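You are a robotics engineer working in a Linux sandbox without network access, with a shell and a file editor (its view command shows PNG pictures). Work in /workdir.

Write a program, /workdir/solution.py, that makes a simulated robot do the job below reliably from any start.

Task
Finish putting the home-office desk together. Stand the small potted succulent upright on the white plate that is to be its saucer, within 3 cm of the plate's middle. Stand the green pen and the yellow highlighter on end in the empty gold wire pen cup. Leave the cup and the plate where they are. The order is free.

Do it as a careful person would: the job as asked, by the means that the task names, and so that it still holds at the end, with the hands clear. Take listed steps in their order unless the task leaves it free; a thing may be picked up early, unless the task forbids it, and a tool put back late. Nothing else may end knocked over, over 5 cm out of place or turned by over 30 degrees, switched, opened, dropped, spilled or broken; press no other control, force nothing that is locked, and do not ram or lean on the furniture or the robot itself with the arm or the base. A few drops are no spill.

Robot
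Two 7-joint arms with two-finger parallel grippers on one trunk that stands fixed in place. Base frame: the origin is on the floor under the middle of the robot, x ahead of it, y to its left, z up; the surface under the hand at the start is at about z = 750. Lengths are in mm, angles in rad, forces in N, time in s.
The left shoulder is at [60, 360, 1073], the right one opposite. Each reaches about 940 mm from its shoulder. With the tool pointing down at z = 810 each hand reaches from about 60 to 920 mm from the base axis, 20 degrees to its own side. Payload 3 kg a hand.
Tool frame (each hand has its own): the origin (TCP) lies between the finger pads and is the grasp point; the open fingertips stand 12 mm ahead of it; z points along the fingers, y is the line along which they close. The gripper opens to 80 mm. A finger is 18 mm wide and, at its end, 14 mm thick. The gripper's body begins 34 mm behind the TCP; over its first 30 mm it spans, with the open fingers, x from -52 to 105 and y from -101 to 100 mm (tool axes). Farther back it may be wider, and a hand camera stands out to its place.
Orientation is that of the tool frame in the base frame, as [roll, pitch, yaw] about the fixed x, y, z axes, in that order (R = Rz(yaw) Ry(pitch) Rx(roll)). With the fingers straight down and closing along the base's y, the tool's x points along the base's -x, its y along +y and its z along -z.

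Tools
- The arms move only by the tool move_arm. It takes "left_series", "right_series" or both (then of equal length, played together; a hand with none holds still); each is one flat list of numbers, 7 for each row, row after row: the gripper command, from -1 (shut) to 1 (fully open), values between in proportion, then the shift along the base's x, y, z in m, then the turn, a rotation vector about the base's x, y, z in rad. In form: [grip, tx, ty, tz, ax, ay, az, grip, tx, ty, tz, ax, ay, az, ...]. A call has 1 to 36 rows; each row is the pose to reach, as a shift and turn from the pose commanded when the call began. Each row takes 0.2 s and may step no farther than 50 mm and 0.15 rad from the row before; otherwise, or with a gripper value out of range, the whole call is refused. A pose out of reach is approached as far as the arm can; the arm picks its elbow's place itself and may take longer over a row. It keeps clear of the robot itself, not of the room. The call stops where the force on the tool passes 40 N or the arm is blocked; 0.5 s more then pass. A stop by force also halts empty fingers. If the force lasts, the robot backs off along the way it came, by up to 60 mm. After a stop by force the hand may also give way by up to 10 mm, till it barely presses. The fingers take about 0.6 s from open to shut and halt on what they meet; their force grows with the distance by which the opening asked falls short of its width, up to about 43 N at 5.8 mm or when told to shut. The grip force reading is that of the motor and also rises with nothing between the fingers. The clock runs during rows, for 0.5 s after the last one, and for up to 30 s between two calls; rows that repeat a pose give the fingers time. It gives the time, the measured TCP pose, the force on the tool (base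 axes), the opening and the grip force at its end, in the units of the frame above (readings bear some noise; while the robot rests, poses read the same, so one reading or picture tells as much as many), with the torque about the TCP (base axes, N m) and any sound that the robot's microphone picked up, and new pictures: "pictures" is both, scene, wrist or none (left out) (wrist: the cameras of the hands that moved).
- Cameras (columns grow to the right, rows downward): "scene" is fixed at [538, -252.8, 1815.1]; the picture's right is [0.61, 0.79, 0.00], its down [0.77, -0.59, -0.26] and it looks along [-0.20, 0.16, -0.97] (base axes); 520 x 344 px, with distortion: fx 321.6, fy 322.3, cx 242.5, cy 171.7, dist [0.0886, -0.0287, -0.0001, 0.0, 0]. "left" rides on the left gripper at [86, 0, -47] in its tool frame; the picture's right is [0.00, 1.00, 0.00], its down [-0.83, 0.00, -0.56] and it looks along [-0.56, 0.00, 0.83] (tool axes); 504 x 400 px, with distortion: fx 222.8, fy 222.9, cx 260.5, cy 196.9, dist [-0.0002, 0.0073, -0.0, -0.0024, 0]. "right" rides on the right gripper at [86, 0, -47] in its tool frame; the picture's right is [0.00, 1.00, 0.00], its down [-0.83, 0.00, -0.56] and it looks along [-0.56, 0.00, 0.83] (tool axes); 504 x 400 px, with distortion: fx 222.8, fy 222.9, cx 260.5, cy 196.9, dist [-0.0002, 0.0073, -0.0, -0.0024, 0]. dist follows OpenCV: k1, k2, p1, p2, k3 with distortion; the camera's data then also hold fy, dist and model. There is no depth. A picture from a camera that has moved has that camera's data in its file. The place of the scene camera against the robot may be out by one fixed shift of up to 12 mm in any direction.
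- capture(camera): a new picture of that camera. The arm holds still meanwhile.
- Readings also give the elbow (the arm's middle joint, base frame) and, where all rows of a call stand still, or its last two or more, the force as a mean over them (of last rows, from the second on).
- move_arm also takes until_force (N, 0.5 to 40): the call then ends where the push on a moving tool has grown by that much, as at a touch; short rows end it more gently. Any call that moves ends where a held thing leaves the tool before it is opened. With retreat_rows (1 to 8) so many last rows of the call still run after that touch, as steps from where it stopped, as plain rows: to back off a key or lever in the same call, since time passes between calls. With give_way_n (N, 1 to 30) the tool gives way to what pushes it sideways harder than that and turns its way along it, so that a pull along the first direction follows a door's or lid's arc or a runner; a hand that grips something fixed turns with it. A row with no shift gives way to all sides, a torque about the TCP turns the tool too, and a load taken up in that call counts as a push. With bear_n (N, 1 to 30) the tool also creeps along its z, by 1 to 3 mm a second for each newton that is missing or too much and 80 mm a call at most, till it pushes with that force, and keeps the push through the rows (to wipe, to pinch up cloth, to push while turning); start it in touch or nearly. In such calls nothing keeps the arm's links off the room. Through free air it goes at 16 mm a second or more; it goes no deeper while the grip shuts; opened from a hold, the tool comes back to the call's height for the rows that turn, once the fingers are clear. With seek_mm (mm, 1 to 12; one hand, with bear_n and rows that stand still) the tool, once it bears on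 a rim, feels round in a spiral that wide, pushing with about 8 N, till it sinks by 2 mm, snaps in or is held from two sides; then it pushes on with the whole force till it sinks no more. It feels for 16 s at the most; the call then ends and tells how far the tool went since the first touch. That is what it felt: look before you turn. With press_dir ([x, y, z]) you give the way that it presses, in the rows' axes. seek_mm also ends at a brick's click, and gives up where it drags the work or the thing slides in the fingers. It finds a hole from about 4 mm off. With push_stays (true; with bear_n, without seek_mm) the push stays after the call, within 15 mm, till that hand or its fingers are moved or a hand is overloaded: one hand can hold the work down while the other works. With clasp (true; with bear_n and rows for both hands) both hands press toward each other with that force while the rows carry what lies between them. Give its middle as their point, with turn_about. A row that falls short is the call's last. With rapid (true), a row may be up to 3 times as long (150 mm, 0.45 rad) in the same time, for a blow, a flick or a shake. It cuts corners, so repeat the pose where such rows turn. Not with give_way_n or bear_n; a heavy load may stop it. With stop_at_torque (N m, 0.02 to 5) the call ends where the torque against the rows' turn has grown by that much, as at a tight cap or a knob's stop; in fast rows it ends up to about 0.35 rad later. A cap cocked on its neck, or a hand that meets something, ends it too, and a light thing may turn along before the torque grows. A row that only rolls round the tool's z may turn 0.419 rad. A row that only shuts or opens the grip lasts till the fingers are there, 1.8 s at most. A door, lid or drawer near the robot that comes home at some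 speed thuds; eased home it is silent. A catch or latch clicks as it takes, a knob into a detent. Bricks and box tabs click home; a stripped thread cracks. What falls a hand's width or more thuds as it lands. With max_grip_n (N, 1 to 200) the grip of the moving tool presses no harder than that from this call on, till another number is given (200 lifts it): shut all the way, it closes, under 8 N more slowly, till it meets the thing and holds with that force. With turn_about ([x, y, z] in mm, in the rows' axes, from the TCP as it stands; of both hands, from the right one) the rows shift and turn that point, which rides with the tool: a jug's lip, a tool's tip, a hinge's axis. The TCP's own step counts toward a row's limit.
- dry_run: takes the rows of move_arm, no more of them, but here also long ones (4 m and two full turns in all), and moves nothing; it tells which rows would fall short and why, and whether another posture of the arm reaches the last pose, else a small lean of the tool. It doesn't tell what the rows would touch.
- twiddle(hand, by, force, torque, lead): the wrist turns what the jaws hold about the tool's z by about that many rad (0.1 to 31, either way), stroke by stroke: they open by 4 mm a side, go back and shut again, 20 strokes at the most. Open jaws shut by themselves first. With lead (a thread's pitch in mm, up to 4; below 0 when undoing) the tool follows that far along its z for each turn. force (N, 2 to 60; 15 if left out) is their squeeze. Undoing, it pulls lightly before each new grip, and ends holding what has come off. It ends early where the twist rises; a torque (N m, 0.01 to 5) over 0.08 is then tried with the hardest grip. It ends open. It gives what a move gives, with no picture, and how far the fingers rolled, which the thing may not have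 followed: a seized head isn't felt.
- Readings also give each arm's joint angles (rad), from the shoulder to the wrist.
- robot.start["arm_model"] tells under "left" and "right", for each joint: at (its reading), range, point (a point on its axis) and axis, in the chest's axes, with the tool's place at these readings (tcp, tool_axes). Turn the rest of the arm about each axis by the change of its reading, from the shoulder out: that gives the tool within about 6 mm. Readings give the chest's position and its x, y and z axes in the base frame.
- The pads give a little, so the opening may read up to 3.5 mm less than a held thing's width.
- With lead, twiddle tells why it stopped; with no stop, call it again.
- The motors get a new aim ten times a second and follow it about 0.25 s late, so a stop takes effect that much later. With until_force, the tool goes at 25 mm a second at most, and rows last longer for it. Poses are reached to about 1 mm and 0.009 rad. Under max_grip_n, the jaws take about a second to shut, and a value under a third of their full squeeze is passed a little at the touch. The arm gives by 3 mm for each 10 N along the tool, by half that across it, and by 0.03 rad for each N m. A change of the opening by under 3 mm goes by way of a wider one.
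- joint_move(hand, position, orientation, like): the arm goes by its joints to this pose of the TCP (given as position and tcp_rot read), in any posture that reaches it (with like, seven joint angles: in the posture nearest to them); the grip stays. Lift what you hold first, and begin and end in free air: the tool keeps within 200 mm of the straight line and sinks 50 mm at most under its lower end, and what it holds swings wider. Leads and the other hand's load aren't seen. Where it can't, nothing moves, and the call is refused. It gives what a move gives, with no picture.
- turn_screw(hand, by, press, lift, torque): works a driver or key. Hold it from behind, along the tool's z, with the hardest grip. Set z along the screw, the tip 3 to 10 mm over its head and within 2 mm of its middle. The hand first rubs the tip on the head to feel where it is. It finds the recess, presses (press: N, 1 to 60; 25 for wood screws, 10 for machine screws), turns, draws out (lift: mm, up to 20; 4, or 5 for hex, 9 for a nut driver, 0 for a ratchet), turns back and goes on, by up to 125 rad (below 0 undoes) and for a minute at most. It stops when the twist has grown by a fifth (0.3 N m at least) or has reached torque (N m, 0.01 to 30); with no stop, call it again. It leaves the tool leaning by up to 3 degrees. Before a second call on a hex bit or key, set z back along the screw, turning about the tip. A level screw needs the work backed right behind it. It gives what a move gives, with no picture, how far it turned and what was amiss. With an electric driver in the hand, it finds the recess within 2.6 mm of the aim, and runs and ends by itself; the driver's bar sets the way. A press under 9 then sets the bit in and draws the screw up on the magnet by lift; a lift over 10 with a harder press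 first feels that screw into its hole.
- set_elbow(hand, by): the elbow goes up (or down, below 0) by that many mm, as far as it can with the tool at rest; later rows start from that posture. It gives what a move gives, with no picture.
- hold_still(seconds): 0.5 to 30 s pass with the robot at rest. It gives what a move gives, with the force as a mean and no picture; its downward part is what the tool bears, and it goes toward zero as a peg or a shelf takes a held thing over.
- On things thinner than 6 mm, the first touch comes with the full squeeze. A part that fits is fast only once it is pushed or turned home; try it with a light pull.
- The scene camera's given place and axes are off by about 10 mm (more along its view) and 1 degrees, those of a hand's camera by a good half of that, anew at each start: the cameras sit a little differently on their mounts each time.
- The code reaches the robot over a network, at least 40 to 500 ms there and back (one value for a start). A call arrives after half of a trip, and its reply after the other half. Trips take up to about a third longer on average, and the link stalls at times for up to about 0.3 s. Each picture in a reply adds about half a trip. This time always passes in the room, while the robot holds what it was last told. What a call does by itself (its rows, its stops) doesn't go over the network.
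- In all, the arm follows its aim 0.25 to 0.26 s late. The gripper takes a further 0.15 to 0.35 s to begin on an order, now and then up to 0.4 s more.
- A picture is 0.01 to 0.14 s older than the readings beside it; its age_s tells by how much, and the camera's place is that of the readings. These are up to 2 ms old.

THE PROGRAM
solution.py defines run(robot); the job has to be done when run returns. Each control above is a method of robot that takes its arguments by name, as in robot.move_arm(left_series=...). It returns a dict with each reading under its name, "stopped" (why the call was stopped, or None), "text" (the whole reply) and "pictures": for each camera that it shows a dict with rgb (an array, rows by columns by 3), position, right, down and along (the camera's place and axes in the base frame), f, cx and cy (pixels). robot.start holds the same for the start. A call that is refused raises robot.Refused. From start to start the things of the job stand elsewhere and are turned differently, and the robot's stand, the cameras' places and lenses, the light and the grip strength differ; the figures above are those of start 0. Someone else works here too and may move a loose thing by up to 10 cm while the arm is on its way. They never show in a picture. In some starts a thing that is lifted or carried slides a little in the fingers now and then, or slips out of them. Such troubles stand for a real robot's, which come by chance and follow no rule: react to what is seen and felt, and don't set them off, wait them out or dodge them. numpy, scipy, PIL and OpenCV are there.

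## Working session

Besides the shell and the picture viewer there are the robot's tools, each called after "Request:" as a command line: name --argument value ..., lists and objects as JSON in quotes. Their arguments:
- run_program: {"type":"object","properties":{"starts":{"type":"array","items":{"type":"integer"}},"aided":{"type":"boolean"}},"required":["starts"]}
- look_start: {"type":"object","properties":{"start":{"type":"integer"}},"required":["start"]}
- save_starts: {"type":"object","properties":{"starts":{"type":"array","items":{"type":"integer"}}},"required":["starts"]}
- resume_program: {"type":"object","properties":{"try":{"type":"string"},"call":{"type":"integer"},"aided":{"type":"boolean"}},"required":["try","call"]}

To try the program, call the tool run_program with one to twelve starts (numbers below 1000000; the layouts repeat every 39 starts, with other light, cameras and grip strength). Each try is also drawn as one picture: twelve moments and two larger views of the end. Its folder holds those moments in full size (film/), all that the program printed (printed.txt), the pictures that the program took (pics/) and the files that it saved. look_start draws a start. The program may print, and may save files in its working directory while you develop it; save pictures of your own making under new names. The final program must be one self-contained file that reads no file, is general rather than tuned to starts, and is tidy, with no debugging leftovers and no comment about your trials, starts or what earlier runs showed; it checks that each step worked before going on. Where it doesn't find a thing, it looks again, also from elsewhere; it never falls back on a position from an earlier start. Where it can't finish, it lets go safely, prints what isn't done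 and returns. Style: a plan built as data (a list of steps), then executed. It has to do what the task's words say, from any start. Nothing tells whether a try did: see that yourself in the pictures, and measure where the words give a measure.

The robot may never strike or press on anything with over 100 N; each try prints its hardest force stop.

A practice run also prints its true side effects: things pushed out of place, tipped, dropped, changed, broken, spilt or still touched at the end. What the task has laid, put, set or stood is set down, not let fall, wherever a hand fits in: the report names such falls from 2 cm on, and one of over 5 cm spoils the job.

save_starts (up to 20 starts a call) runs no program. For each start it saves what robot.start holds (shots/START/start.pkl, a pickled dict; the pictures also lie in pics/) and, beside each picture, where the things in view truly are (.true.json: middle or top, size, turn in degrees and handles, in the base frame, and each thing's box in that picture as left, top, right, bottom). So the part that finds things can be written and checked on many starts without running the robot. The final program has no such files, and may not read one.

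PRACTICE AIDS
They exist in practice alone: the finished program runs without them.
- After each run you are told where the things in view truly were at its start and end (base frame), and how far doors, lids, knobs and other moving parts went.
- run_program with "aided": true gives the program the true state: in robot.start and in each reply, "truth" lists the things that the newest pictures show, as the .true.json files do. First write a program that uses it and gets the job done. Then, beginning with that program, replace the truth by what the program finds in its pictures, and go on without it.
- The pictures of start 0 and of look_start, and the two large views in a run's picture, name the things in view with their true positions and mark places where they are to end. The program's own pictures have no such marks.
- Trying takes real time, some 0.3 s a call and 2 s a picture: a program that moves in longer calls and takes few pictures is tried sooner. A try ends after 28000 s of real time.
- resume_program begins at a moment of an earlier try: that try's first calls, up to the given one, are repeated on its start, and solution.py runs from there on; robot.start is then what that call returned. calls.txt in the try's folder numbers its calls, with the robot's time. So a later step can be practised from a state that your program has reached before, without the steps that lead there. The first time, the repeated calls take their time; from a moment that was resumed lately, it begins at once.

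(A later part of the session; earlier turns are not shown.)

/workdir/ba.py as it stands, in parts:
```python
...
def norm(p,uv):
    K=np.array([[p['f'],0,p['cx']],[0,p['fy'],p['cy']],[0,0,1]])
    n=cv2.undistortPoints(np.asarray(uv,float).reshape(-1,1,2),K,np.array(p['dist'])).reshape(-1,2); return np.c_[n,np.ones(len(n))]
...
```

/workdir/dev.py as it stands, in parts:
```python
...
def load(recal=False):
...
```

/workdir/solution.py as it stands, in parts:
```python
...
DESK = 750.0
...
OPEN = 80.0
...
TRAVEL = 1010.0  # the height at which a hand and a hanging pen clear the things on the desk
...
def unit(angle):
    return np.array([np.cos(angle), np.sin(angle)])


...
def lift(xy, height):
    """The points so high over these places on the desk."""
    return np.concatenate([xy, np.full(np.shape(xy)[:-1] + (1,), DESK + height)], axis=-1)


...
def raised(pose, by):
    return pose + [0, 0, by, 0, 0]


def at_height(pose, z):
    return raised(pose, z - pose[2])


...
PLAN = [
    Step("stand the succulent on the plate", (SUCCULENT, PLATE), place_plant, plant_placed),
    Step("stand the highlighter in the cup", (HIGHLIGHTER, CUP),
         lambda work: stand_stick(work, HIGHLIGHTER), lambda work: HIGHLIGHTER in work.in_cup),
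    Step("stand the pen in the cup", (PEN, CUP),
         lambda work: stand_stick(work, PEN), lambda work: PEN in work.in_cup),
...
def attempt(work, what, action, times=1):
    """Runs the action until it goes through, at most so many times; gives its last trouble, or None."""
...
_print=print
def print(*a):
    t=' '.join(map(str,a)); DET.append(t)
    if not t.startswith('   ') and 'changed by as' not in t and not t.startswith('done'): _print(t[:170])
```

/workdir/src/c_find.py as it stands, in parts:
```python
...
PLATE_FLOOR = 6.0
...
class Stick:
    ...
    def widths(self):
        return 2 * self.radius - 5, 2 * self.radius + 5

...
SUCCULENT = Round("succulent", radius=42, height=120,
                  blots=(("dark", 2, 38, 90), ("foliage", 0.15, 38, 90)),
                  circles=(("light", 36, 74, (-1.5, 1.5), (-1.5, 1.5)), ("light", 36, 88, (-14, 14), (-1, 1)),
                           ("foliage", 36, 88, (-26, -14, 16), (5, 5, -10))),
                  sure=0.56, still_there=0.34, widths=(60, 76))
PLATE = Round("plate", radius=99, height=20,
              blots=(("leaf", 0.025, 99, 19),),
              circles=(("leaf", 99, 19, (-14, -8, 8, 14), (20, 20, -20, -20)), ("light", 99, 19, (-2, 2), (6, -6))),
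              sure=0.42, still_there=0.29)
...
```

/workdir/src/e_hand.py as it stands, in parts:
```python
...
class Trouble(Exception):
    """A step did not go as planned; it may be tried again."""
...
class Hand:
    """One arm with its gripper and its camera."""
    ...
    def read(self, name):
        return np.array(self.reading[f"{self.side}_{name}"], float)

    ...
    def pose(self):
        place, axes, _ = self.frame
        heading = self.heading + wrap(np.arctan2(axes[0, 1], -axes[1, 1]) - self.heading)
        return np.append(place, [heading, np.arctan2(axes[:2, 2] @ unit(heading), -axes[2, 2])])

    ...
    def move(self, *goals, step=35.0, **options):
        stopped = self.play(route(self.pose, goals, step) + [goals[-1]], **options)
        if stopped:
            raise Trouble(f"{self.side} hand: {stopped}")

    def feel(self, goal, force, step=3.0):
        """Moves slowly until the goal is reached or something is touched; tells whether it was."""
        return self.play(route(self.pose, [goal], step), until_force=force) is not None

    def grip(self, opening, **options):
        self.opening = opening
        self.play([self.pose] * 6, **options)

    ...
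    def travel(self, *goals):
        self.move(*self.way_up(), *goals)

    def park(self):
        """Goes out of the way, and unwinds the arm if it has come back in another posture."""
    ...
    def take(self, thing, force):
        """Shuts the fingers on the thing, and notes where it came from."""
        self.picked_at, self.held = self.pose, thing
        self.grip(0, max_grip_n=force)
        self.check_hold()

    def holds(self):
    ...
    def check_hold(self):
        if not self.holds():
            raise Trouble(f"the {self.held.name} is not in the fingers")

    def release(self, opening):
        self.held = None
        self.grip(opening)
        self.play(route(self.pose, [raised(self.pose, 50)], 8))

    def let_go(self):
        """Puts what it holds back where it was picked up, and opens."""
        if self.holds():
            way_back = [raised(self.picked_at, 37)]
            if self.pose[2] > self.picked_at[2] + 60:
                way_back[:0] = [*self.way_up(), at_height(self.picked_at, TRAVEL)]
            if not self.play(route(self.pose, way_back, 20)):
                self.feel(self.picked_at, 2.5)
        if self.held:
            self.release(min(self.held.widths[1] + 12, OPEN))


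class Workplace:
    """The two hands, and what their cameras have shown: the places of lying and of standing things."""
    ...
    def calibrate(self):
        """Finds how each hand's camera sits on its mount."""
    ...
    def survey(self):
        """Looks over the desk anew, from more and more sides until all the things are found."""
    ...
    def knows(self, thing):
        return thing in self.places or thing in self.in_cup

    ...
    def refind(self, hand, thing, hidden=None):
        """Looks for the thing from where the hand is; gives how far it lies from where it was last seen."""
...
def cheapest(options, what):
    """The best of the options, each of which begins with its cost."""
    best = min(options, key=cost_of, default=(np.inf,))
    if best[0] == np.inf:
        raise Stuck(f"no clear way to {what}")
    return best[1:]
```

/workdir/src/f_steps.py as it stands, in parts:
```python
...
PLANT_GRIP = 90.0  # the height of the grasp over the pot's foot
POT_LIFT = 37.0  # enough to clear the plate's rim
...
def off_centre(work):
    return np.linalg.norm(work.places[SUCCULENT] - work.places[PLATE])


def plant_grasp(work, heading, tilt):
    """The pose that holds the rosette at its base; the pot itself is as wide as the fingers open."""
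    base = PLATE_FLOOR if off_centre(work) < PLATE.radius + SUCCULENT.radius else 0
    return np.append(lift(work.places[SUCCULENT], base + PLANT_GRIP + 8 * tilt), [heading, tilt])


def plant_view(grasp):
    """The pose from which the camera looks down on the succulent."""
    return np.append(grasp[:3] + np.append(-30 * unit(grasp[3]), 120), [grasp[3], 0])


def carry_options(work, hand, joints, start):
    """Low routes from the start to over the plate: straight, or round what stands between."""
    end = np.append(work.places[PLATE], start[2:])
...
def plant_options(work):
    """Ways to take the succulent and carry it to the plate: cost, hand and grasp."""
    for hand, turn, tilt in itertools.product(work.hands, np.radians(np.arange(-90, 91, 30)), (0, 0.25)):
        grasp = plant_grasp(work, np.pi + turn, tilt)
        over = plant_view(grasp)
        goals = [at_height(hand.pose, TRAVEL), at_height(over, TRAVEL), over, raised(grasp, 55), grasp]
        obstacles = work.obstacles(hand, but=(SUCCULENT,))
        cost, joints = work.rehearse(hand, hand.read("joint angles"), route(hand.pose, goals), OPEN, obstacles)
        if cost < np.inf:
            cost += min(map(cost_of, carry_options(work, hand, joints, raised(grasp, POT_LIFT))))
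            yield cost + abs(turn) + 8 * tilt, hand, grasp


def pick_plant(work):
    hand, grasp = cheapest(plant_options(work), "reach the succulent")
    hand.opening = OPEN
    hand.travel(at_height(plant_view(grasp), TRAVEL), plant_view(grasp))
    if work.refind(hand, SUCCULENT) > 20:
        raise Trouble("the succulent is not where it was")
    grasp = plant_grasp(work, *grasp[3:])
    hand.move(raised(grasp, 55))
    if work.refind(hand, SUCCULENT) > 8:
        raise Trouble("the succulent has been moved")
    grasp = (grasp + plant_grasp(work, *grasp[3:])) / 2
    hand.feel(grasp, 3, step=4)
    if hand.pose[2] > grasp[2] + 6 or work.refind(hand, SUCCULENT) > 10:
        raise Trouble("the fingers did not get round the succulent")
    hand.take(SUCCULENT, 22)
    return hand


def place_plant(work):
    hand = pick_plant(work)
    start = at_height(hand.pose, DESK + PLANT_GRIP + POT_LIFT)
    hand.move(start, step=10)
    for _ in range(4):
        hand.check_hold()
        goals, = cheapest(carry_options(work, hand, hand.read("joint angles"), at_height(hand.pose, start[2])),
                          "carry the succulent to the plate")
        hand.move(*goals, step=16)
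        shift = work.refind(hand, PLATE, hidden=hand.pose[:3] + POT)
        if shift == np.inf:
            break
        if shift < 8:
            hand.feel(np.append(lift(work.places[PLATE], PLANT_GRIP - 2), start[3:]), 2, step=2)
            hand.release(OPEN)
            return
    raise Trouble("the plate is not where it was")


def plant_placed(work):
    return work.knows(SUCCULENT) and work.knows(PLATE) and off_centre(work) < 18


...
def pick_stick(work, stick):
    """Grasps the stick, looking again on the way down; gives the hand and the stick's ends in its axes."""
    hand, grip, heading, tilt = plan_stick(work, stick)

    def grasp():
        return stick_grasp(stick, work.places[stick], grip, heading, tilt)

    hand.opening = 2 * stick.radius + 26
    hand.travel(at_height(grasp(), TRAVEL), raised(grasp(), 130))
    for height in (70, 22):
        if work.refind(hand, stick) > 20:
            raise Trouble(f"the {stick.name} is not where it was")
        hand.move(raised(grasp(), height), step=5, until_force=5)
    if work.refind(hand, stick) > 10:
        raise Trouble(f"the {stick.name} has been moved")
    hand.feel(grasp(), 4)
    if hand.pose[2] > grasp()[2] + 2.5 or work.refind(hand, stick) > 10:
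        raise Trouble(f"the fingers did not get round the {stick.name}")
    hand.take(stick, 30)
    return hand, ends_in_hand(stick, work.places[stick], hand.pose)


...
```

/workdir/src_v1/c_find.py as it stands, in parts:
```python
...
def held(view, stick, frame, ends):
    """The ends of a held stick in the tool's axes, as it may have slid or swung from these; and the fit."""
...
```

View /tmp/m.png

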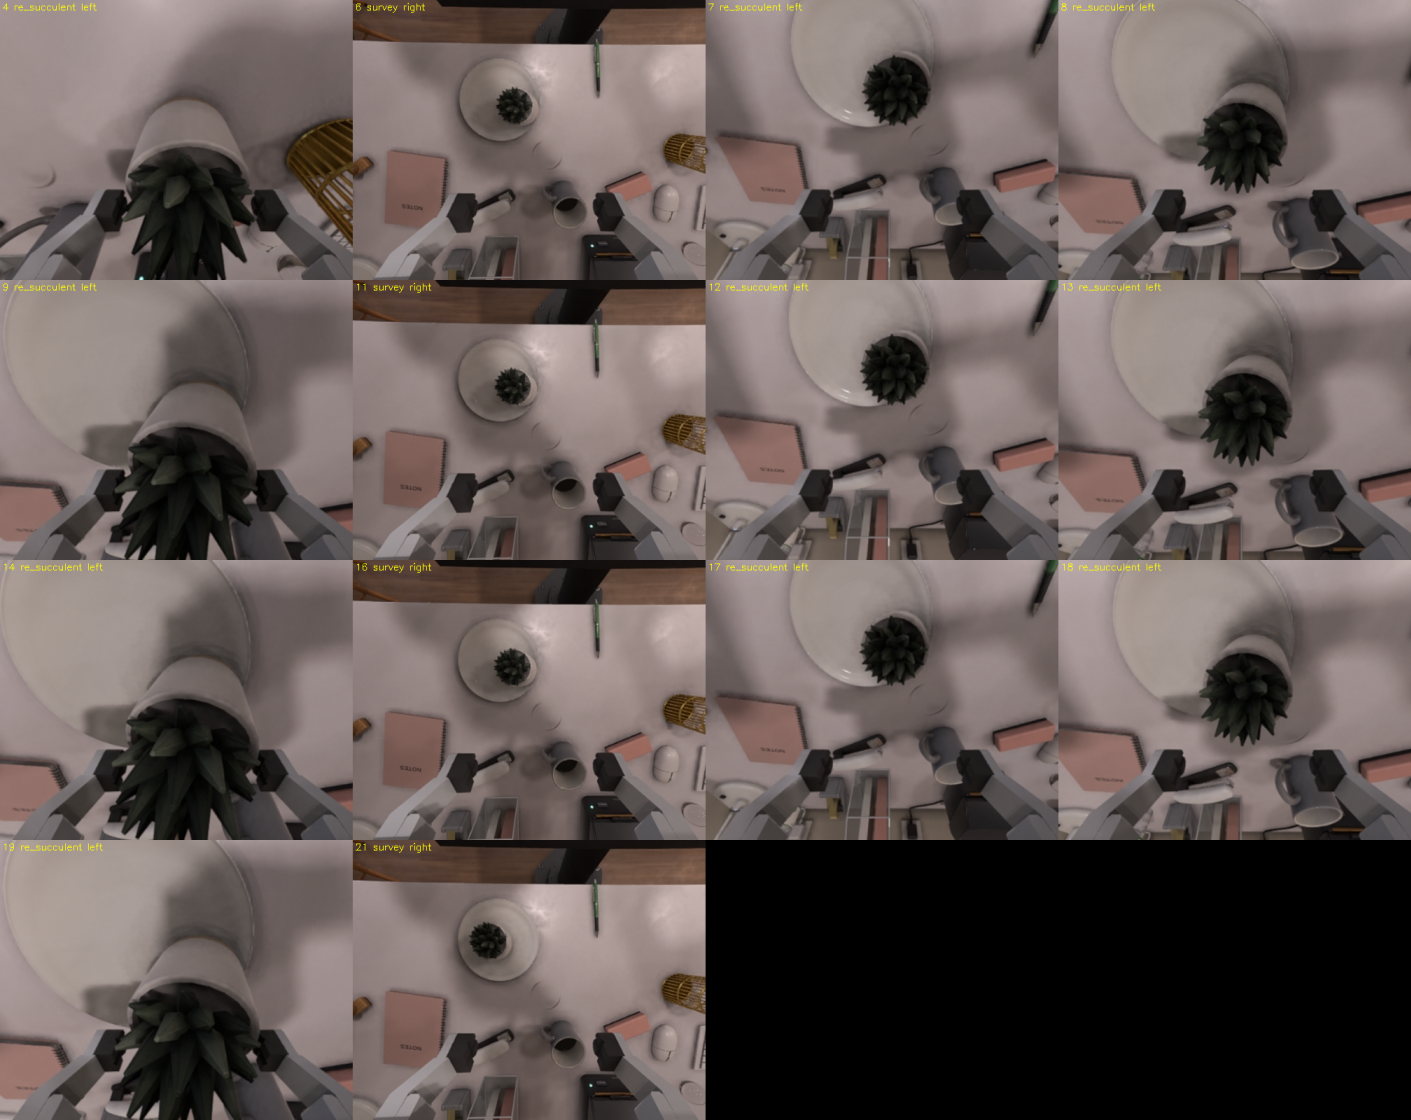

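```bash
cd /workdir; python - <<'E'
import glob,pickle,numpy as np
w=[round(e['width'],1) for d in glob.glob('runs/01[0345]_*') for e in pickle.load(open(d+'/log.pkl','rb')) if e['tag']=='re_plate']
print('held widths',sorted(w)[:4],sorted(w)[-4:],len(w))
E
cp -r src src_v3; python - <<'E'
def sub(p,*pairs):
    s=open(p).read()
    for a,b in pairs:
        assert s.count(a)==1,(p,a,s.count(a)); s=s.replace(a,b)
    open(p,'w').write(s)
s=open('src/f_steps.py').read()
sub('src/f_steps.py',
 (s[s.index('def plant_grasp'):s.index('def plant_view')],'''def plant_grasp(work, heading, tilt):
    """The pose that holds the rosette at its base; the pot itself is as wide as the fingers open."""
    base = np.interp(off_centre(work), (20, 80, 125, 135), (PLATE_FLOOR, PLATE.height, PLATE.height, 0))
    return np.append(lift(work.places[SUCCULENT], base + PLANT_GRIP + 8 * tilt), [heading, tilt])


def askew(work, heading):
    """A cost for closing the fingers across the plate's rim, on which the pot may stand tilted."""
    outward = work.places[SUCCULENT] - work.places[PLATE]
    return 10 * abs(outward @ unit(heading + np.pi / 2)) / off_centre(work) if 25 < off_centre(work) < 170 else 0


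'''),
 ('yield cost + abs(turn) + 8 * tilt, hand, grasp','yield cost + abs(turn) + 8 * tilt + askew(work, grasp[3]), hand, grasp'),
 (s[s.index('def pick_plant'):s.index('def place_plant')],'''def pick_plant(work):
    """Grasps the succulent, looking again on the way down; gives the hand."""
    hand, grasp = cheapest(plant_options(work), "reach the succulent")
    hand.opening = OPEN
    hand.travel(at_height(plant_view(grasp), TRAVEL), plant_view(grasp))
    for look in range(4):
        shift = work.refind(hand, SUCCULENT)
        if shift > 25:
            raise Trouble("the succulent has been moved")
        grasp = plant_grasp(work, *grasp[3:])
        if look and shift < 4:
            break
        hand.move(raised(grasp, 55))
    hand.feel(grasp, 3, step=4)
    if hand.pose[2] > grasp[2] + 15 or work.refind(hand, SUCCULENT) > 16:
        raise Trouble("the fingers did not get round the succulent")
    hand.take(SUCCULENT, 22)
    for _ in range(4):
        if hand.read("width") > SUCCULENT.widths[1]:  # a finger is on the pot's rim
            hand.grip(OPEN)
            hand.move(raised(hand.pose, 6))
            hand.take(SUCCULENT, 22)
    hand.check_hold()
    return hand


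'''),
 ('''    hand.take(stick, 30)
''','''    hand.take(stick, 30)
    hand.check_hold()
'''))
sub('src/e_hand.py',('''        self.grip(0, max_grip_n=force)
        self.check_hold()
''','''        self.grip(0, max_grip_n=force)
'''),('self.release(min(self.held.widths[1] + 12, OPEN))','self.release(min(self.held.widths[1] + 12, OPEN))'))
sub('src/c_find.py',('widths=(60, 76)','widths=(60, 72)'))
E
cat > rimtest.py <<'E'

_take=Hand.take
def take(self,thing,force):
    _take(self,thing,force); _print('take z',self.pose[2].round(),'hd',np.degrees(self.pose[3]).round(),'w',self.read('width'),self.side[0])
Hand.take=take
del PLAN[1:]
def say(tag):
    t=TRUTH['potted succulent']; p=np.array(TRUTH['side plate']['centre']); c=np.array(t['centre']); _print(tag,'off',np.linalg.norm((c-p)[:2]).round(),(c-p)[:2],'z',c[2],'tilt',t.get('tilt'))
_run2=run
def run(robot):
    rng=np.random.default_rng(int(robot.start['left_position'][0]*10))
    work=Workplace(robot); work.calibrate()
    for d in OFFS:
        work.survey(); say('before')
        try:
            hand=pick_plant(work); start=at_height(hand.pose,DESK+PLANT_GRIP+POT_LIFT); hand.move(start,step=10)
            goal=np.append(work.places[PLATE]+d*unit(rng.uniform(0.3,2.2)),start[2:]); hand.move(goal,step=16)
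            hand.feel(at_height(goal,838),2,step=2); hand.release(OPEN)
        except Trouble as t: _print('setup',str(t)[:80]); [h.let_go() for h in work.hands]
        [h.park() for h in work.hands]
        for k in range(5):
            work.survey(); say(f'd={d} est {off_centre(work):.0f}' if work.knows(SUCCULENT) else 'lost')
            if plant_placed(work) or not work.knows(SUCCULENT): break
            attempt(work,'x',lambda:place_plant(work))
            for h in work.hands: h.let_go(); h.park()
    pickle.dump(LOG,open('log.pkl','wb')); open('det.txt','w').write('\n'.join(DET))
OFFS=(60,80,100,118)
E
python build.py dev; cat rimtest.py >> solution.py; sed -i 's/    if VERB or r or pred is None.*: print(/    if r and "left the" in r: print(/' solution.py
```

```text
held widths [68.4, 68.4, 68.5, 68.8] [69.5, 69.5, 69.6, 69.6] 38
```

Request:
run_program --starts '[14,8]' --aided true

```text
start 14: the program ran to its end; ended at 863 s after 260 calls; force stops 0; side effects: succulent tipped; picture: runs/016_start14/film.png
truly, at the start (base frame, mm): potted succulent middle [523.0, 1.0, 810.0], turned 142.0 degrees; side plate middle [427.0, -321.0, 760.0], turned -165.0 degrees; pen middle [346.0, -77.0, 755.0], turned 6.0 degrees; pen cup top [550.0, 160.0, 753.0], turned -90.0 degrees; highlighter middle [313.0, 275.0, 758.0], turned 71.0 degrees; pen cup middle [550.0, 160.0, 801.0], turned -90.0 degrees; mug middle [670.0, -170.0, 797.0], turned -120.0 degrees; stapler arm middle [716.0, -361.0, 791.0], turned to -0.0 degrees (shut 0.0, open 9.0); mouse middle [710.0, 140.0, 766.0], turned -90.0 degrees; number pad plus key middle [695.0, 262.0, 761.0], slid to -0.0 (shut 0.0, open 2.0); number pad clear key middle [674.0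, 291.0, 761.0], slid to -0.0 (shut 0.0, open 2.0); number pad dot key middle [695.0, 281.0, 761.0], slid to -0.0 (shut 0.0, open 2.0); stapler middle [715.0, -360.0, 766.0], turned -62.0 degrees; number pad dash key middle [715.0, 262.0, 761.0], slid to -0.0 (shut 0.0, open 2.0); left mouse button middle [740.0, 153.0, 767.0], slid to -0.0 (shut 0.0, open 1.0); number pad three key middle [715.0, 281.0, 761.0], slid to -0.0 (shut 0.0, open 2.0)
truly, at the end (base frame, mm): potted succulent middle [498.0, -154.0, 790.0], turned 154.0 degrees; side plate middle [427.0, -321.0, 760.0], turned -166.0 degrees; pen middle [346.0, -77.0, 755.0], turned 6.0 degrees; pen cup top [550.0, 160.0, 753.0], turned -90.0 degrees; highlighter middle [313.0, 275.0, 758.0], turned 71.0 degrees; rubber stamp middle [600.0, -700.0, 789.0], turned -55.0 degrees; alt key middle [674.0, 573.0, 761.0], slid to -0.0 (shut 0.0, open 2.0); notebook middle [670.0, -560.0, 756.0], turned -99.0 degrees; space key middle [674.0, 507.0, 761.0], slid to -0.0 (shut 0.0, open 2.0); right desk drawer middle [450.0, -555.0, 654.0], slid to 0.0 (shut 0.0, open 320.0); ink pad middle [625.0, -800.0, 758.0], turned -90.0 degrees; z key middle [695.0, 556.0, 761.0], slid to -0.0 (shut 0.0, open 2.0); x key middle [695.0, 537.0, 761.0], slid to -0.0 (shut 0.0, open 2.0); c key middle [695.0, 517.0, 761.0], slid to -0.0 (shut 0.0, open 2.0); v key middle [695.0, 498.0, 761.0], slid to -0.0 (shut 0.0, open 2.0)
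truly, parts that move: stapler arm turns from 0 (shut) to 9 (open) degrees: -0 at the start, -0 to -0 on the way, -0 at the end; number pad plus key slides from 0 (shut) to 2 (open) mm: -0 at the start, -0 to -0 on the way, -0 at the end; number pad clear key slides from 0 (shut) to 2 (open) mm: -0 at the start, -0 to -0 on the way, -0 at the end; number pad dot key slides from 0 (shut) to 2 (open) mm: -0 at the start, -0 to -0 on the way, -0 at the end; number pad dash key slides from 0 (shut) to 2 (open) mm: -0 at the start, -0 to -0 on the way, -0 at the end; left mouse button slides from 0 (shut) to 1 (open) mm: -0 at the start, -0 to -0 on the way, -0 at the end; number pad three key slides from 0 (shut) to 2 (open) mm: -0 at the start, -0 to -0 on the way, -0 at the end; number pad zero key slides from 0 (shut) to 2 (open) mm: -0 at the start, -0 to -0 on the way, -0 at the end
before off 336.0 [ 96. 322.] z 810.0 tilt 0
take z 838.0 hd 180.0 w 69.3 l
d=60 est 46 off 48.0 [-1. 48.] z 821.0 tilt 9
take z 852.0 hd 90.0 w 69.1 l
126 l n=5 [ 431.5 -320.9  877.     1.6   -0. ] err [ 1.1 -1.5  1.1] w 34.2 F [ 1.3 -0.1  0.9] q [ 0.96  0.99  0.18  1.05 -0.17  1.11 -0.43] dq 0.02 stopped in row 5 (left
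x: left hand: stopped in row 5 (left hand): the held thing left the tool; the commanded pose is now the measured one
d=60 est 25 off 26.0 [ 5. 26.] z 816.0 tilt 0
take z 847.0 hd 180.0 w 69.5 l
d=60 est 5 off 2.0 [-2.  1.] z 816.0 tilt 0
before off 2.0 [-2.  1.] z 816.0 tilt 0
take z 847.0 hd 180.0 w 69.2 r
d=80 est 55 off 61.0 [-4. 61.] z 823.0 tilt 17
take z 866.0 hd 90.0 w 65.8 l
316 l n=5 [ 429.2 -318.8  877.     1.6    0. ] err [ 1.3  1.1 -1.8] w 32.0 F [-1.   0.5  0.3] q [ 0.94  0.97  0.21  1.09 -0.19  1.1  -0.41] dq 0.01 stopped in row 5 (left
x: left hand: stopped in row 5 (left hand): the held thing left the tool; the commanded pose is now the measured one
d=80 est 35 off 36.0 [ 0. 36.] z 816.0 tilt 0
take z 850.0 hd 90.0 w 68.9 l
d=80 est 2 off 4.0 [2. 3.] z 816.0 tilt 0
before off 4.0 [2. 3.] z 816.0 tilt 0
take z 848.0 hd 180.0 w 69.3 r
d=100 est 258 off 181.0 [ 71. 167.] z 790.0 tilt 90
x: the succulent has been moved
d=100 est 258 off 181.0 [ 71. 167.] z 790.0 tilt 90
x: the succulent has been moved
d=100 est 258 off 181.0 [ 71. 167.] z 790.0 tilt 90
x: the succulent has been moved
d=100 est 257 off 181.0 [ 71. 167.] z 790.0 tilt 90
x: the succulent has been moved
d=100 est 255 off 181.0 [ 71. 167.] z 790.0 tilt 90
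x: the succulent has been moved
before off 181.0 [ 71. 167.] z 790.0 tilt 90
setup the succulent has been moved
d=118 est 258 off 181.0 [ 71. 167.] z 790.0 tilt 90
x: the succulent has been moved
d=118 est 257 off 181.0 [ 71. 167.] z 790.0 tilt 90
x: the succulent has been moved
d=118 est 257 off 181.0 [ 71. 167.] z 790.0 tilt 90
x: the succulent has been moved
d=118 est 258 off 181.0 [ 71. 167.] z 790.0 tilt 90
x: the succulent has been moved
d=118 est 257 off 181.0 [ 71. 167.] z 790.0 tilt 90
x: the succulent has been moved

start 8: the program crashed; ended at 482 s after 146 calls; force stops 0; side effects: succulent tipped; picture: runs/016_start8/film.png
truly, at the start (base frame, mm): potted succulent middle [434.0, -160.0, 810.0], turned 104.0 degrees; side plate middle [381.0, -384.0, 760.0], turned -173.0 degrees; pen middle [340.0, 3.0, 755.0], turned 53.0 degrees; pen cup top [500.0, 160.0, 753.0], turned -90.0 degrees; highlighter middle [453.0, 266.0, 758.0], turned -12.0 degrees; mug middle [620.0, -170.0, 797.0], turned -120.0 degrees; left mouse button middle [690.0, 153.0, 767.0], slid to -0.0 (shut 0.0, open 1.0); mouse middle [660.0, 140.0, 766.0], turned -90.0 degrees; stapler arm middle [666.0, -361.0, 791.0], turned to -0.0 degrees (shut 0.0, open 9.0); right mouse button middle [690.0, 127.0, 767.0], slid to -0.0 (shut 0.0, open 1.0); pen cup middle [500.0, 160.0, 801.0], turned -90.0 degrees; number pad plus key middle [644.0, 262.0, 761.0], slid to -0.0 (shut 0.0, open 2.0); number pad dash key middle [665.0, 262.0, 761.0], slid to -0.0 (shut 0.0, open 2.0); number pad star key middle [685.0, 262.0, 761.0], slid to -0.0 (shut 0.0, open 2.0); number pad dot key middle [644.0, 281.0, 761.0], slid to -0.0 (shut 0.0, open 2.0); number pad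 three key middle [665.0, 281.0, 761.0], slid to -0.0 (shut 0.0, open 2.0)
truly, at the end (base frame, mm): potted succulent middle [387.0, -401.0, 796.0], turned -154.0 degrees; side plate middle [381.0, -384.0, 760.0], turned -173.0 degrees; pen middle [340.0, 3.0, 755.0], turned 53.0 degrees; pen cup top [500.0, 160.0, 753.0], turned -90.0 degrees; highlighter middle [453.0, 266.0, 758.0], turned -12.0 degrees; rubber stamp middle [550.0, -700.0, 789.0], turned -55.0 degrees; ctrl key middle [624.0, 598.0, 761.0], slid to -0.0 (shut 0.0, open 2.0); alt key middle [624.0, 573.0, 761.0], slid to -0.0 (shut 0.0, open 2.0); notebook middle [620.0, -560.0, 756.0], turned -99.0 degrees; space key middle [624.0, 508.0, 761.0], slid to -0.0 (shut 0.0, open 2.0); shift key middle [644.0, 588.0, 761.0], slid to -0.0 (shut 0.0, open 2.0); z key middle [644.0, 556.0, 761.0], slid to -0.0 (shut 0.0, open 2.0); x key middle [644.0, 537.0, 761.0], slid to -0.0 (shut 0.0, open 2.0); ink pad middle [575.0, -800.0, 758.0], turned -90.0 degrees; c key middle [644.0, 517.0, 761.0], slid to -0.0 (shut 0.0, open 2.0); caps key middle [665.0, 593.0, 761.0], slid to -0.0 (shut 0.0, open 2.0)
truly, parts that move: left mouse button slides from 0 (shut) to 1 (open) mm: -0 at the start, -0 to -0 on the way, -0 at the end; stapler arm turns from 0 (shut) to 9 (open) degrees: -0 at the start, -0 to -0 on the way, -0 at the end; right mouse button slides from 0 (shut) to 1 (open) mm: -0 at the start, -0 to -0 on the way, -0 at the end; number pad plus key slides from 0 (shut) to 2 (open) mm: -0 at the start, -0 to -0 on the way, -0 at the end; number pad dash key slides from 0 (shut) to 2 (open) mm: -0 at the start, -0 to -0 on the way, -0 at the end; number pad star key slides from 0 (shut)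 to 2 (open) mm: -0 at the start, -0 to -0 on the way, -0 at the end; number pad dot key slides from 0 (shut) to 2 (open) mm: -0 at the start, -0 to -0 on the way, -0 at the end; number pad three key slides from 0 (shut) to 2 (open) mm: -0 at the start, -0 to -0 on the way, -0 at the end
before off 230.0 [ 53. 224.] z 810.0 tilt 0
take z 841.0 hd 180.0 w 69.2 r
d=60 est 39 off 47.0 [35. 32.] z 821.0 tilt 9
take z 853.0 hd 210.0 w 69.4 r
d=60 est 15 off 17.0 [16.  7.] z 816.0 tilt 0
before off 17.0 [16.  7.] z 816.0 tilt 0
take z 846.0 hd 179.0 w 69.2 r
lost off 18.0 [  6. -17.] z 796.0 tilt 90
before off 18.0 [  6. -17.] z 796.0 tilt 90
Traceback (most recent call last):
  File "solution.py", line 1176, in run
    hand=pick_plant(work); start=at_height(hand.pose,DESK+PLANT_GRIP+POT_LIFT); hand.move(start,step=10)
  File "solution.py", line 822, in pick_plant
    hand, grasp = cheapest(plant_options(work), "reach the succulent")
                  ~~~~~~~~^^^^^^^^^^^^^^^^^^^^^^^^^^^^^^^^^^^^^^^^^^^^
  File "solution.py", line 762, in cheapest
    best = min(options, key=cost_of, default=(np.inf,))
  File "solution.py", line 810, in plant_options
    grasp = plant_grasp(work, np.pi + turn, tilt)
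  File "solution.py", line 781, in plant_grasp
    base = np.interp(off_centre(work), (20, 80, 125, 135), (PLATE_FLOOR, PLATE.height, PLATE.height, 0))
                     ~~~~~~~~~~^^^^^^
  File "solution.py", line 776, in off_centre
    return np.linalg.norm(work.places[SUCCULENT] - work.places[PLATE])
                          ~~~~~~~~~~~^^^^^^^^^^^
KeyError: Round(name='succulent', radius=42, height=120, blots=(('dark', 2, 38, 90), ('foliage', 0.15, 38, 90)), circles=(('light', 36, 74, (-1.5, 1.5), (-1.5, 1.5)), ('light', 36, 88, (-14, 14), (-1, 1)), ('foliage', 36, 88, (-26, -14, 16), (5, 5, -10))), sure=0.56, still_there=0.34, widths=(60, 72))
```

```bash
cd /workdir && ls && wc -l src/*.py && cat src/a_head.py src/e_hand.py
```

```text
ba.pkl
ba.py
build.py
dev.py
devtail.py
kin0.py
lib0.py
mos.py
pics
rimtest.py
runs
shift.pkl
shots
show.py
solution.py
src
src_v1
src_v2
src_v3
start0
sum.py
t0.py
t1.py
t10.py
t11.py
t12.py
t13.py
t14.py
t15.py
t16.py
t17.py
t18.py
t19.py
t2.py
t20.py
t21.py
t22.py
t23.py
t24.py
t25.py
t26.py
t3.py
t4.py
t5.py
t6.py
t7.py
t8.py
t9.py
t_cal.py
   50 src/a_head.py
  128 src/b_view.py
  216 src/c_find.py
  116 src/d_arm.py
  255 src/e_hand.py
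  268 src/f_steps.py
   62 src/g_plan.py
 1095 total
"""Stands the succulent on the plate, and the highlighter and the pen in the pen cup.

Everything is found with the hand cameras. The desk is looked over before and after each step of PLAN,
and a step whose goal does not show is done again. Lengths are in mm, angles in rad, forces in N.
"""
import itertools
from dataclasses import dataclass
from typing import Callable

import cv2
import numpy as np
from scipy.ndimage import gaussian_filter1d
from scipy.optimize import minimize
from scipy.spatial.transform import Rotation

DESK = 750.0
UP = np.array([0.0, 0.0, 1.0])

# The hand's shape in its tool axes; the y of pads and fingers counts from the edge of the opening.
OPEN = 80.0
PAD_CORNERS = [(8.8, 1.2, 9.3), (8.8, 9.8, 9.3), (8.8, 9.4, -5.8),
               (-8.8, 8.4, -6.1), (-8.8, 0.3, -6.1), (-8.8, 0.3, -1.0)]
FINGER_OUTLINE = [(0, 11), (13, 11), (22, -10), (34, -34), (10, -34), (0, -10)]
HAND_BODY = np.array([*itertools.product((-32, 0, 32), np.linspace(-101, 101, 19), (-34, -52, -70, -90)),  # palm
                      *itertools.product((-52, 45), (-45, -22, 0, 22, 45), (-44, -70, -100, -130)),  # wrist
                      *itertools.product((50, 68, 86, 105), (-22, 0, 22), (-38, -62))], float)  # camera
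WRIST = np.array([(0, 0, -170), (0, 0, -210)], float)

# Poses of the left hand, mirrored for the right: x, y, z, heading, tilt.
TRAVEL = 1010.0  # the height at which a hand and a hanging pen clear the things on the desk
PARK = (400, 600, 1080, np.pi, 0)
VIEWPOINTS = [(520, 235, 1080, np.pi, 0.45), (500, 220, 1020, np.pi - 0.6, 0.3), (470, 20, 1060, np.pi, 0.3),
              (480, 420, 1060, np.pi, 0.3), (580, 120, 1080, np.pi, 0.1), (420, 200, 1040, np.pi, -0.1)]


def unit(angle):
    return np.array([np.cos(angle), np.sin(angle)])


def wrap(angle):
    return (angle + np.pi) % (2 * np.pi) - np.pi


def lift(xy, height):
    """The points so high over these places on the desk."""
    return np.concatenate([xy, np.full(np.shape(xy)[:-1] + (1,), DESK + height)], axis=-1)


def cost_of(option):
    return option[0]


# ---------------------------------------------------------------- the hands and the desk

class Trouble(Exception):
    """A step did not go as planned; it may be tried again."""


class Stuck(Trouble):
    """A step cannot go on as things lie, so that trying it again at once is of little use."""


class Hand:
    """One arm with its gripper and its camera."""

    def __init__(self, robot, side):
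        self.robot, self.side, self.arm = robot, side, Arm(robot.start, side)
        self.reading = dict(robot.start)
        self.camera_error = np.zeros(4)
        self.heading = np.pi
        self.opening = OPEN
        self.resting_joints = None
        self.picked_at = None
        self.held = None

    def read(self, name):
        return np.array(self.reading[f"{self.side}_{name}"], float)

    @property
    def frame(self):
        """The tool's place, its axes and the opening."""
        return self.read("position"), Rotation.from_euler("xyz", self.read("tcp_rot")).as_matrix(), self.read("width")

    @property
    def pose(self):
        place, axes, _ = self.frame
        heading = self.heading + wrap(np.arctan2(axes[0, 1], -axes[1, 1]) - self.heading)
        return np.append(place, [heading, np.arctan2(axes[:2, 2] @ unit(heading), -axes[2, 2])])

    def own(self, pose):
        """A pose given for the left hand, mirrored for the right."""
        x, y, z, heading, tilt = pose
        return np.array(pose if self.side == "left" else (x, -y, z, 2 * np.pi - heading, tilt), float)

    def play(self, poses, **options):
        """Runs through the poses; gives the reason of a stop, or None."""
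        for done in range(0, len(poses), 36):
            place, axes, _ = self.frame
            part = poses[done:done + 36]
            rows = [[self.opening / 40 - 1, *(pose[:3] - place) / 1000,
                     *Rotation.from_matrix(tool_axes(pose) @ axes.T).as_rotvec()] for pose in part]
            self.reading.update(self.robot.move_arm(**{f"{self.side}_series": np.ravel(rows).tolist()},
                                                    pictures="none", **options))
            self.heading = min(part, key=lambda pose: np.linalg.norm(
                np.append(pose[:3] - self.pose[:3], 100 * wrap(pose[3] - self.pose[3]))))[3]
            if self.reading["stopped"]:
                return self.reading["stopped"]
            if np.any(abs(self.pose - part[-1]) > [12, 12, 12, 0.08, 0.08]):
                return "the arm fell short"
        return None

    def move(self, *goals, step=35.0, **options):
        stopped = self.play(route(self.pose, goals, step) + [goals[-1]], **options)
        if stopped:
            raise Trouble(f"{self.side} hand: {stopped}")

    def feel(self, goal, force, step=3.0):
        """Moves slowly until the goal is reached or something is touched; tells whether it was."""
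        return self.play(route(self.pose, [goal], step), until_force=force) is not None

    def grip(self, opening, **options):
        self.opening = opening
        self.play([self.pose] * 6, **options)

    def picture(self):
        return self.robot.capture(camera=self.side)["pictures"][self.side]

    def view(self, picture, frame):
        view = View(picture, self.camera_error)
        view.hide_hand(*frame)
        return view

    def look(self):
        return self.view(self.picture(), self.frame)

    def way_up(self):
        """The poses that take the hand clear of everything on the desk, and then point its fingers down."""
        high = at_height(self.pose, max(self.pose[2], TRAVEL))
        return [high, np.append(high[:4], -0.15)] if high[4] < -0.3 else [high]

    def travel(self, *goals):
        self.move(*self.way_up(), *goals)

    def park(self):
        """Goes out of the way, and unwinds the arm if it has come back in another posture."""
        park = self.own(PARK)
        if np.linalg.norm(self.pose - park) > 10:
            self.travel(park)
        if self.resting_joints is None:
            self.resting_joints = self.read("joint angles")
        if abs(self.read("joint angles") - self.resting_joints).max() > 0.6:
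            self.reading.update(self.robot.joint_move(
                hand=self.side, position=park[:3].tolist(), like=self.resting_joints.tolist(),
                orientation=Rotation.from_matrix(tool_axes(park)).as_euler("xyz").tolist()))
            self.heading = park[3]

    def take(self, thing, force):
        """Shuts the fingers on the thing, and notes where it came from."""
        self.picked_at, self.held = self.pose, thing
        self.grip(0, max_grip_n=force)

    def holds(self):
        return self.held is not None and self.held.widths[0] < self.read("width") < self.held.widths[1]

    def check_hold(self):
        if not self.holds():
            raise Trouble(f"the {self.held.name} is not in the fingers")

    def release(self, opening):
        self.held = None
        self.grip(opening)
        self.play(route(self.pose, [raised(self.pose, 50)], 8))

    def let_go(self):
        """Puts what it holds back where it was picked up, and opens."""
        if self.holds():
            way_back = [raised(self.picked_at, 37)]
            if self.pose[2] > self.picked_at[2] + 60:
                way_back[:0] = [*self.way_up(), at_height(self.picked_at, TRAVEL)]
            if not self.play(route(self.pose, way_back, 20)):
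                self.feel(self.picked_at, 2.5)
        if self.held:
            self.release(min(self.held.widths[1] + 12, OPEN))


class Workplace:
    """The two hands, and what their cameras have shown: the places of lying and of standing things."""

    def __init__(self, robot):
        self.robot = robot
        self.hands = [Hand(robot, side) for side in ("left", "right")]
        self.places = {}
        self.in_cup = {}
        self.handled = set()

    def calibrate(self):
        """Finds how each hand's camera sits on its mount."""
        for hand in self.hands:
            shots = [(self.robot.start["pictures"][hand.side], *hand.frame)]
            for pose in VIEWPOINTS[1::-1] + VIEWPOINTS[2:]:
                hand.travel(hand.own(pose))
                shots.append((hand.picture(), *hand.frame))
                if len(shots) >= 3:
                    hand.camera_error, fit = camera_error(shots)
                    if fit > 0.55:
                        break
            hand.park()

    def survey(self):
        """Looks over the desk anew, from more and more sides until all the things are found."""
        found, self.places, self.in_cup = {}, {}, {}
        for pose in VIEWPOINTS:
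            for hand in self.hands:
                hand.opening = OPEN
                hand.travel(hand.own(pose))
                view = hand.look()
                hand.park()
                for thing in THINGS:
                    seen = None if thing in self.in_cup else spot(view, thing)
                    if seen and seen[1] > found.get(thing, (None, 0))[1]:
                        found[thing], self.places[thing] = seen, seen[0]
            doubtful = [stick for stick in STICKS if stick not in self.in_cup
                        and (stick in self.handled or stick not in self.places)]
            if CUP in self.places and doubtful:
                self.look_into_cup(doubtful)
            if all(map(self.knows, THINGS)):
                return

    def knows(self, thing):
        return thing in self.places or thing in self.in_cup

    def look_into_cup(self, sticks):
        """Finds which of the sticks stand in the cup; their ends are kept relative to its middle."""
        hand, views = self.hands[0], []
        for offset in ((20, 85), (-20, 0), (20, -85)):
            hand.travel(np.array([*self.places[CUP] + offset, TRAVEL, np.pi, 0.1]))
            views.append(hand.look())
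        hand.park()
        cup = self.places[CUP] = np.mean([CUP.fit(view, self.places[CUP])[0] for view in views], axis=0)
        for stick in sticks:
            ends, fit = standing(views, stick, cup)
            if fit > stick.sure_in_cup:
                self.in_cup[stick] = ends - np.append(cup, 0)
                self.places.pop(stick, None)

    def refind(self, hand, thing, hidden=None):
        """Looks for the thing from where the hand is; gives how far it lies from where it was last seen."""
        view, last = hand.look(), self.places[thing]
        if hidden is not None:
            view.hide(hidden)
        place, score = thing.fit(view, last)
        if score < thing.sure:
            place, score = spot(view, thing) or (place, score)
        if score < thing.still_there:
            return np.inf
        self.places[thing] = place
        return np.linalg.norm(thing.outline(place) - thing.outline(last), axis=1).max()

    def obstacles(self, hand, but):
        """What the hand has to keep clear of: the things but those given, the shoulders and the other arm."""
        found = [rod(*ends + np.append(self.places[CUP], 0), stick.radius) for stick, ends in self.in_cup.items()]
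        for thing, place in self.places.items():
            if thing in but:
                continue
            if isinstance(thing, Stick):
                found.append(rod(*thing.outline(place)[[0, -1]], thing.radius))
            else:
                found.append(tube(place, CUP_INSIDE if thing is CUP else 0, thing.radius, thing.height))
        for other in self.hands:
            found.append(tube(other.arm.pivots[0, :2], 0, 100, 400))
            if other is not hand:
                place, _, pivots, _ = other.arm.forward(other.read("joint angles"))
                found += [rod(pivots[3], pivots[4], 90), rod(pivots[4], place, 120)]
        return found

    def room(self, poses, width, obstacles, load=None):
        """The cost of taking a hand and its load through the poses. The desk behind the cup counts as crowded."""
        body = swept(poses, HAND_BODY)
        cost = crowding(body, obstacles + [lambda points: points[..., 2] - DESK])
        rest = swept(poses, finger_points(width) if load is None else np.vstack([finger_points(width), load]))
        cost += crowding(rest, obstacles)
        if CUP in self.places:
            x, _, z = np.hstack([body, rest]).reshape(-1, 3).T
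            behind = x - self.places[CUP][0]
            cost += max(np.minimum(behind - 70, DESK + 105 - z).max(), 0, behind.max() - 180) / 10
        return cost

    def rehearse(self, hand, joints, poses, width, obstacles, load=None):
        """The cost of a route for the whole arm, and the joint angles at its end."""
        cost = self.room(poses, width, obstacles, load)
        followed = hand.arm.follow(joints, poses) if cost < np.inf else None
        if followed is None:
            return np.inf, None
        track, pivots = followed
        links = np.hstack([np.linspace(pivots[:, 3], pivots[:, 4], 5, axis=1), swept(poses, WRIST)])
        cost += crowding(links, obstacles + [lambda points: points[..., 2] - DESK], 65)
        return cost + hand.arm.strain(track), track[-1]


def cheapest(options, what):
    """The best of the options, each of which begins with its cost."""
    best = min(options, key=cost_of, default=(np.inf,))
    if best[0] == np.inf:
        raise Stuck(f"no clear way to {what}")
    return best[1:]
```

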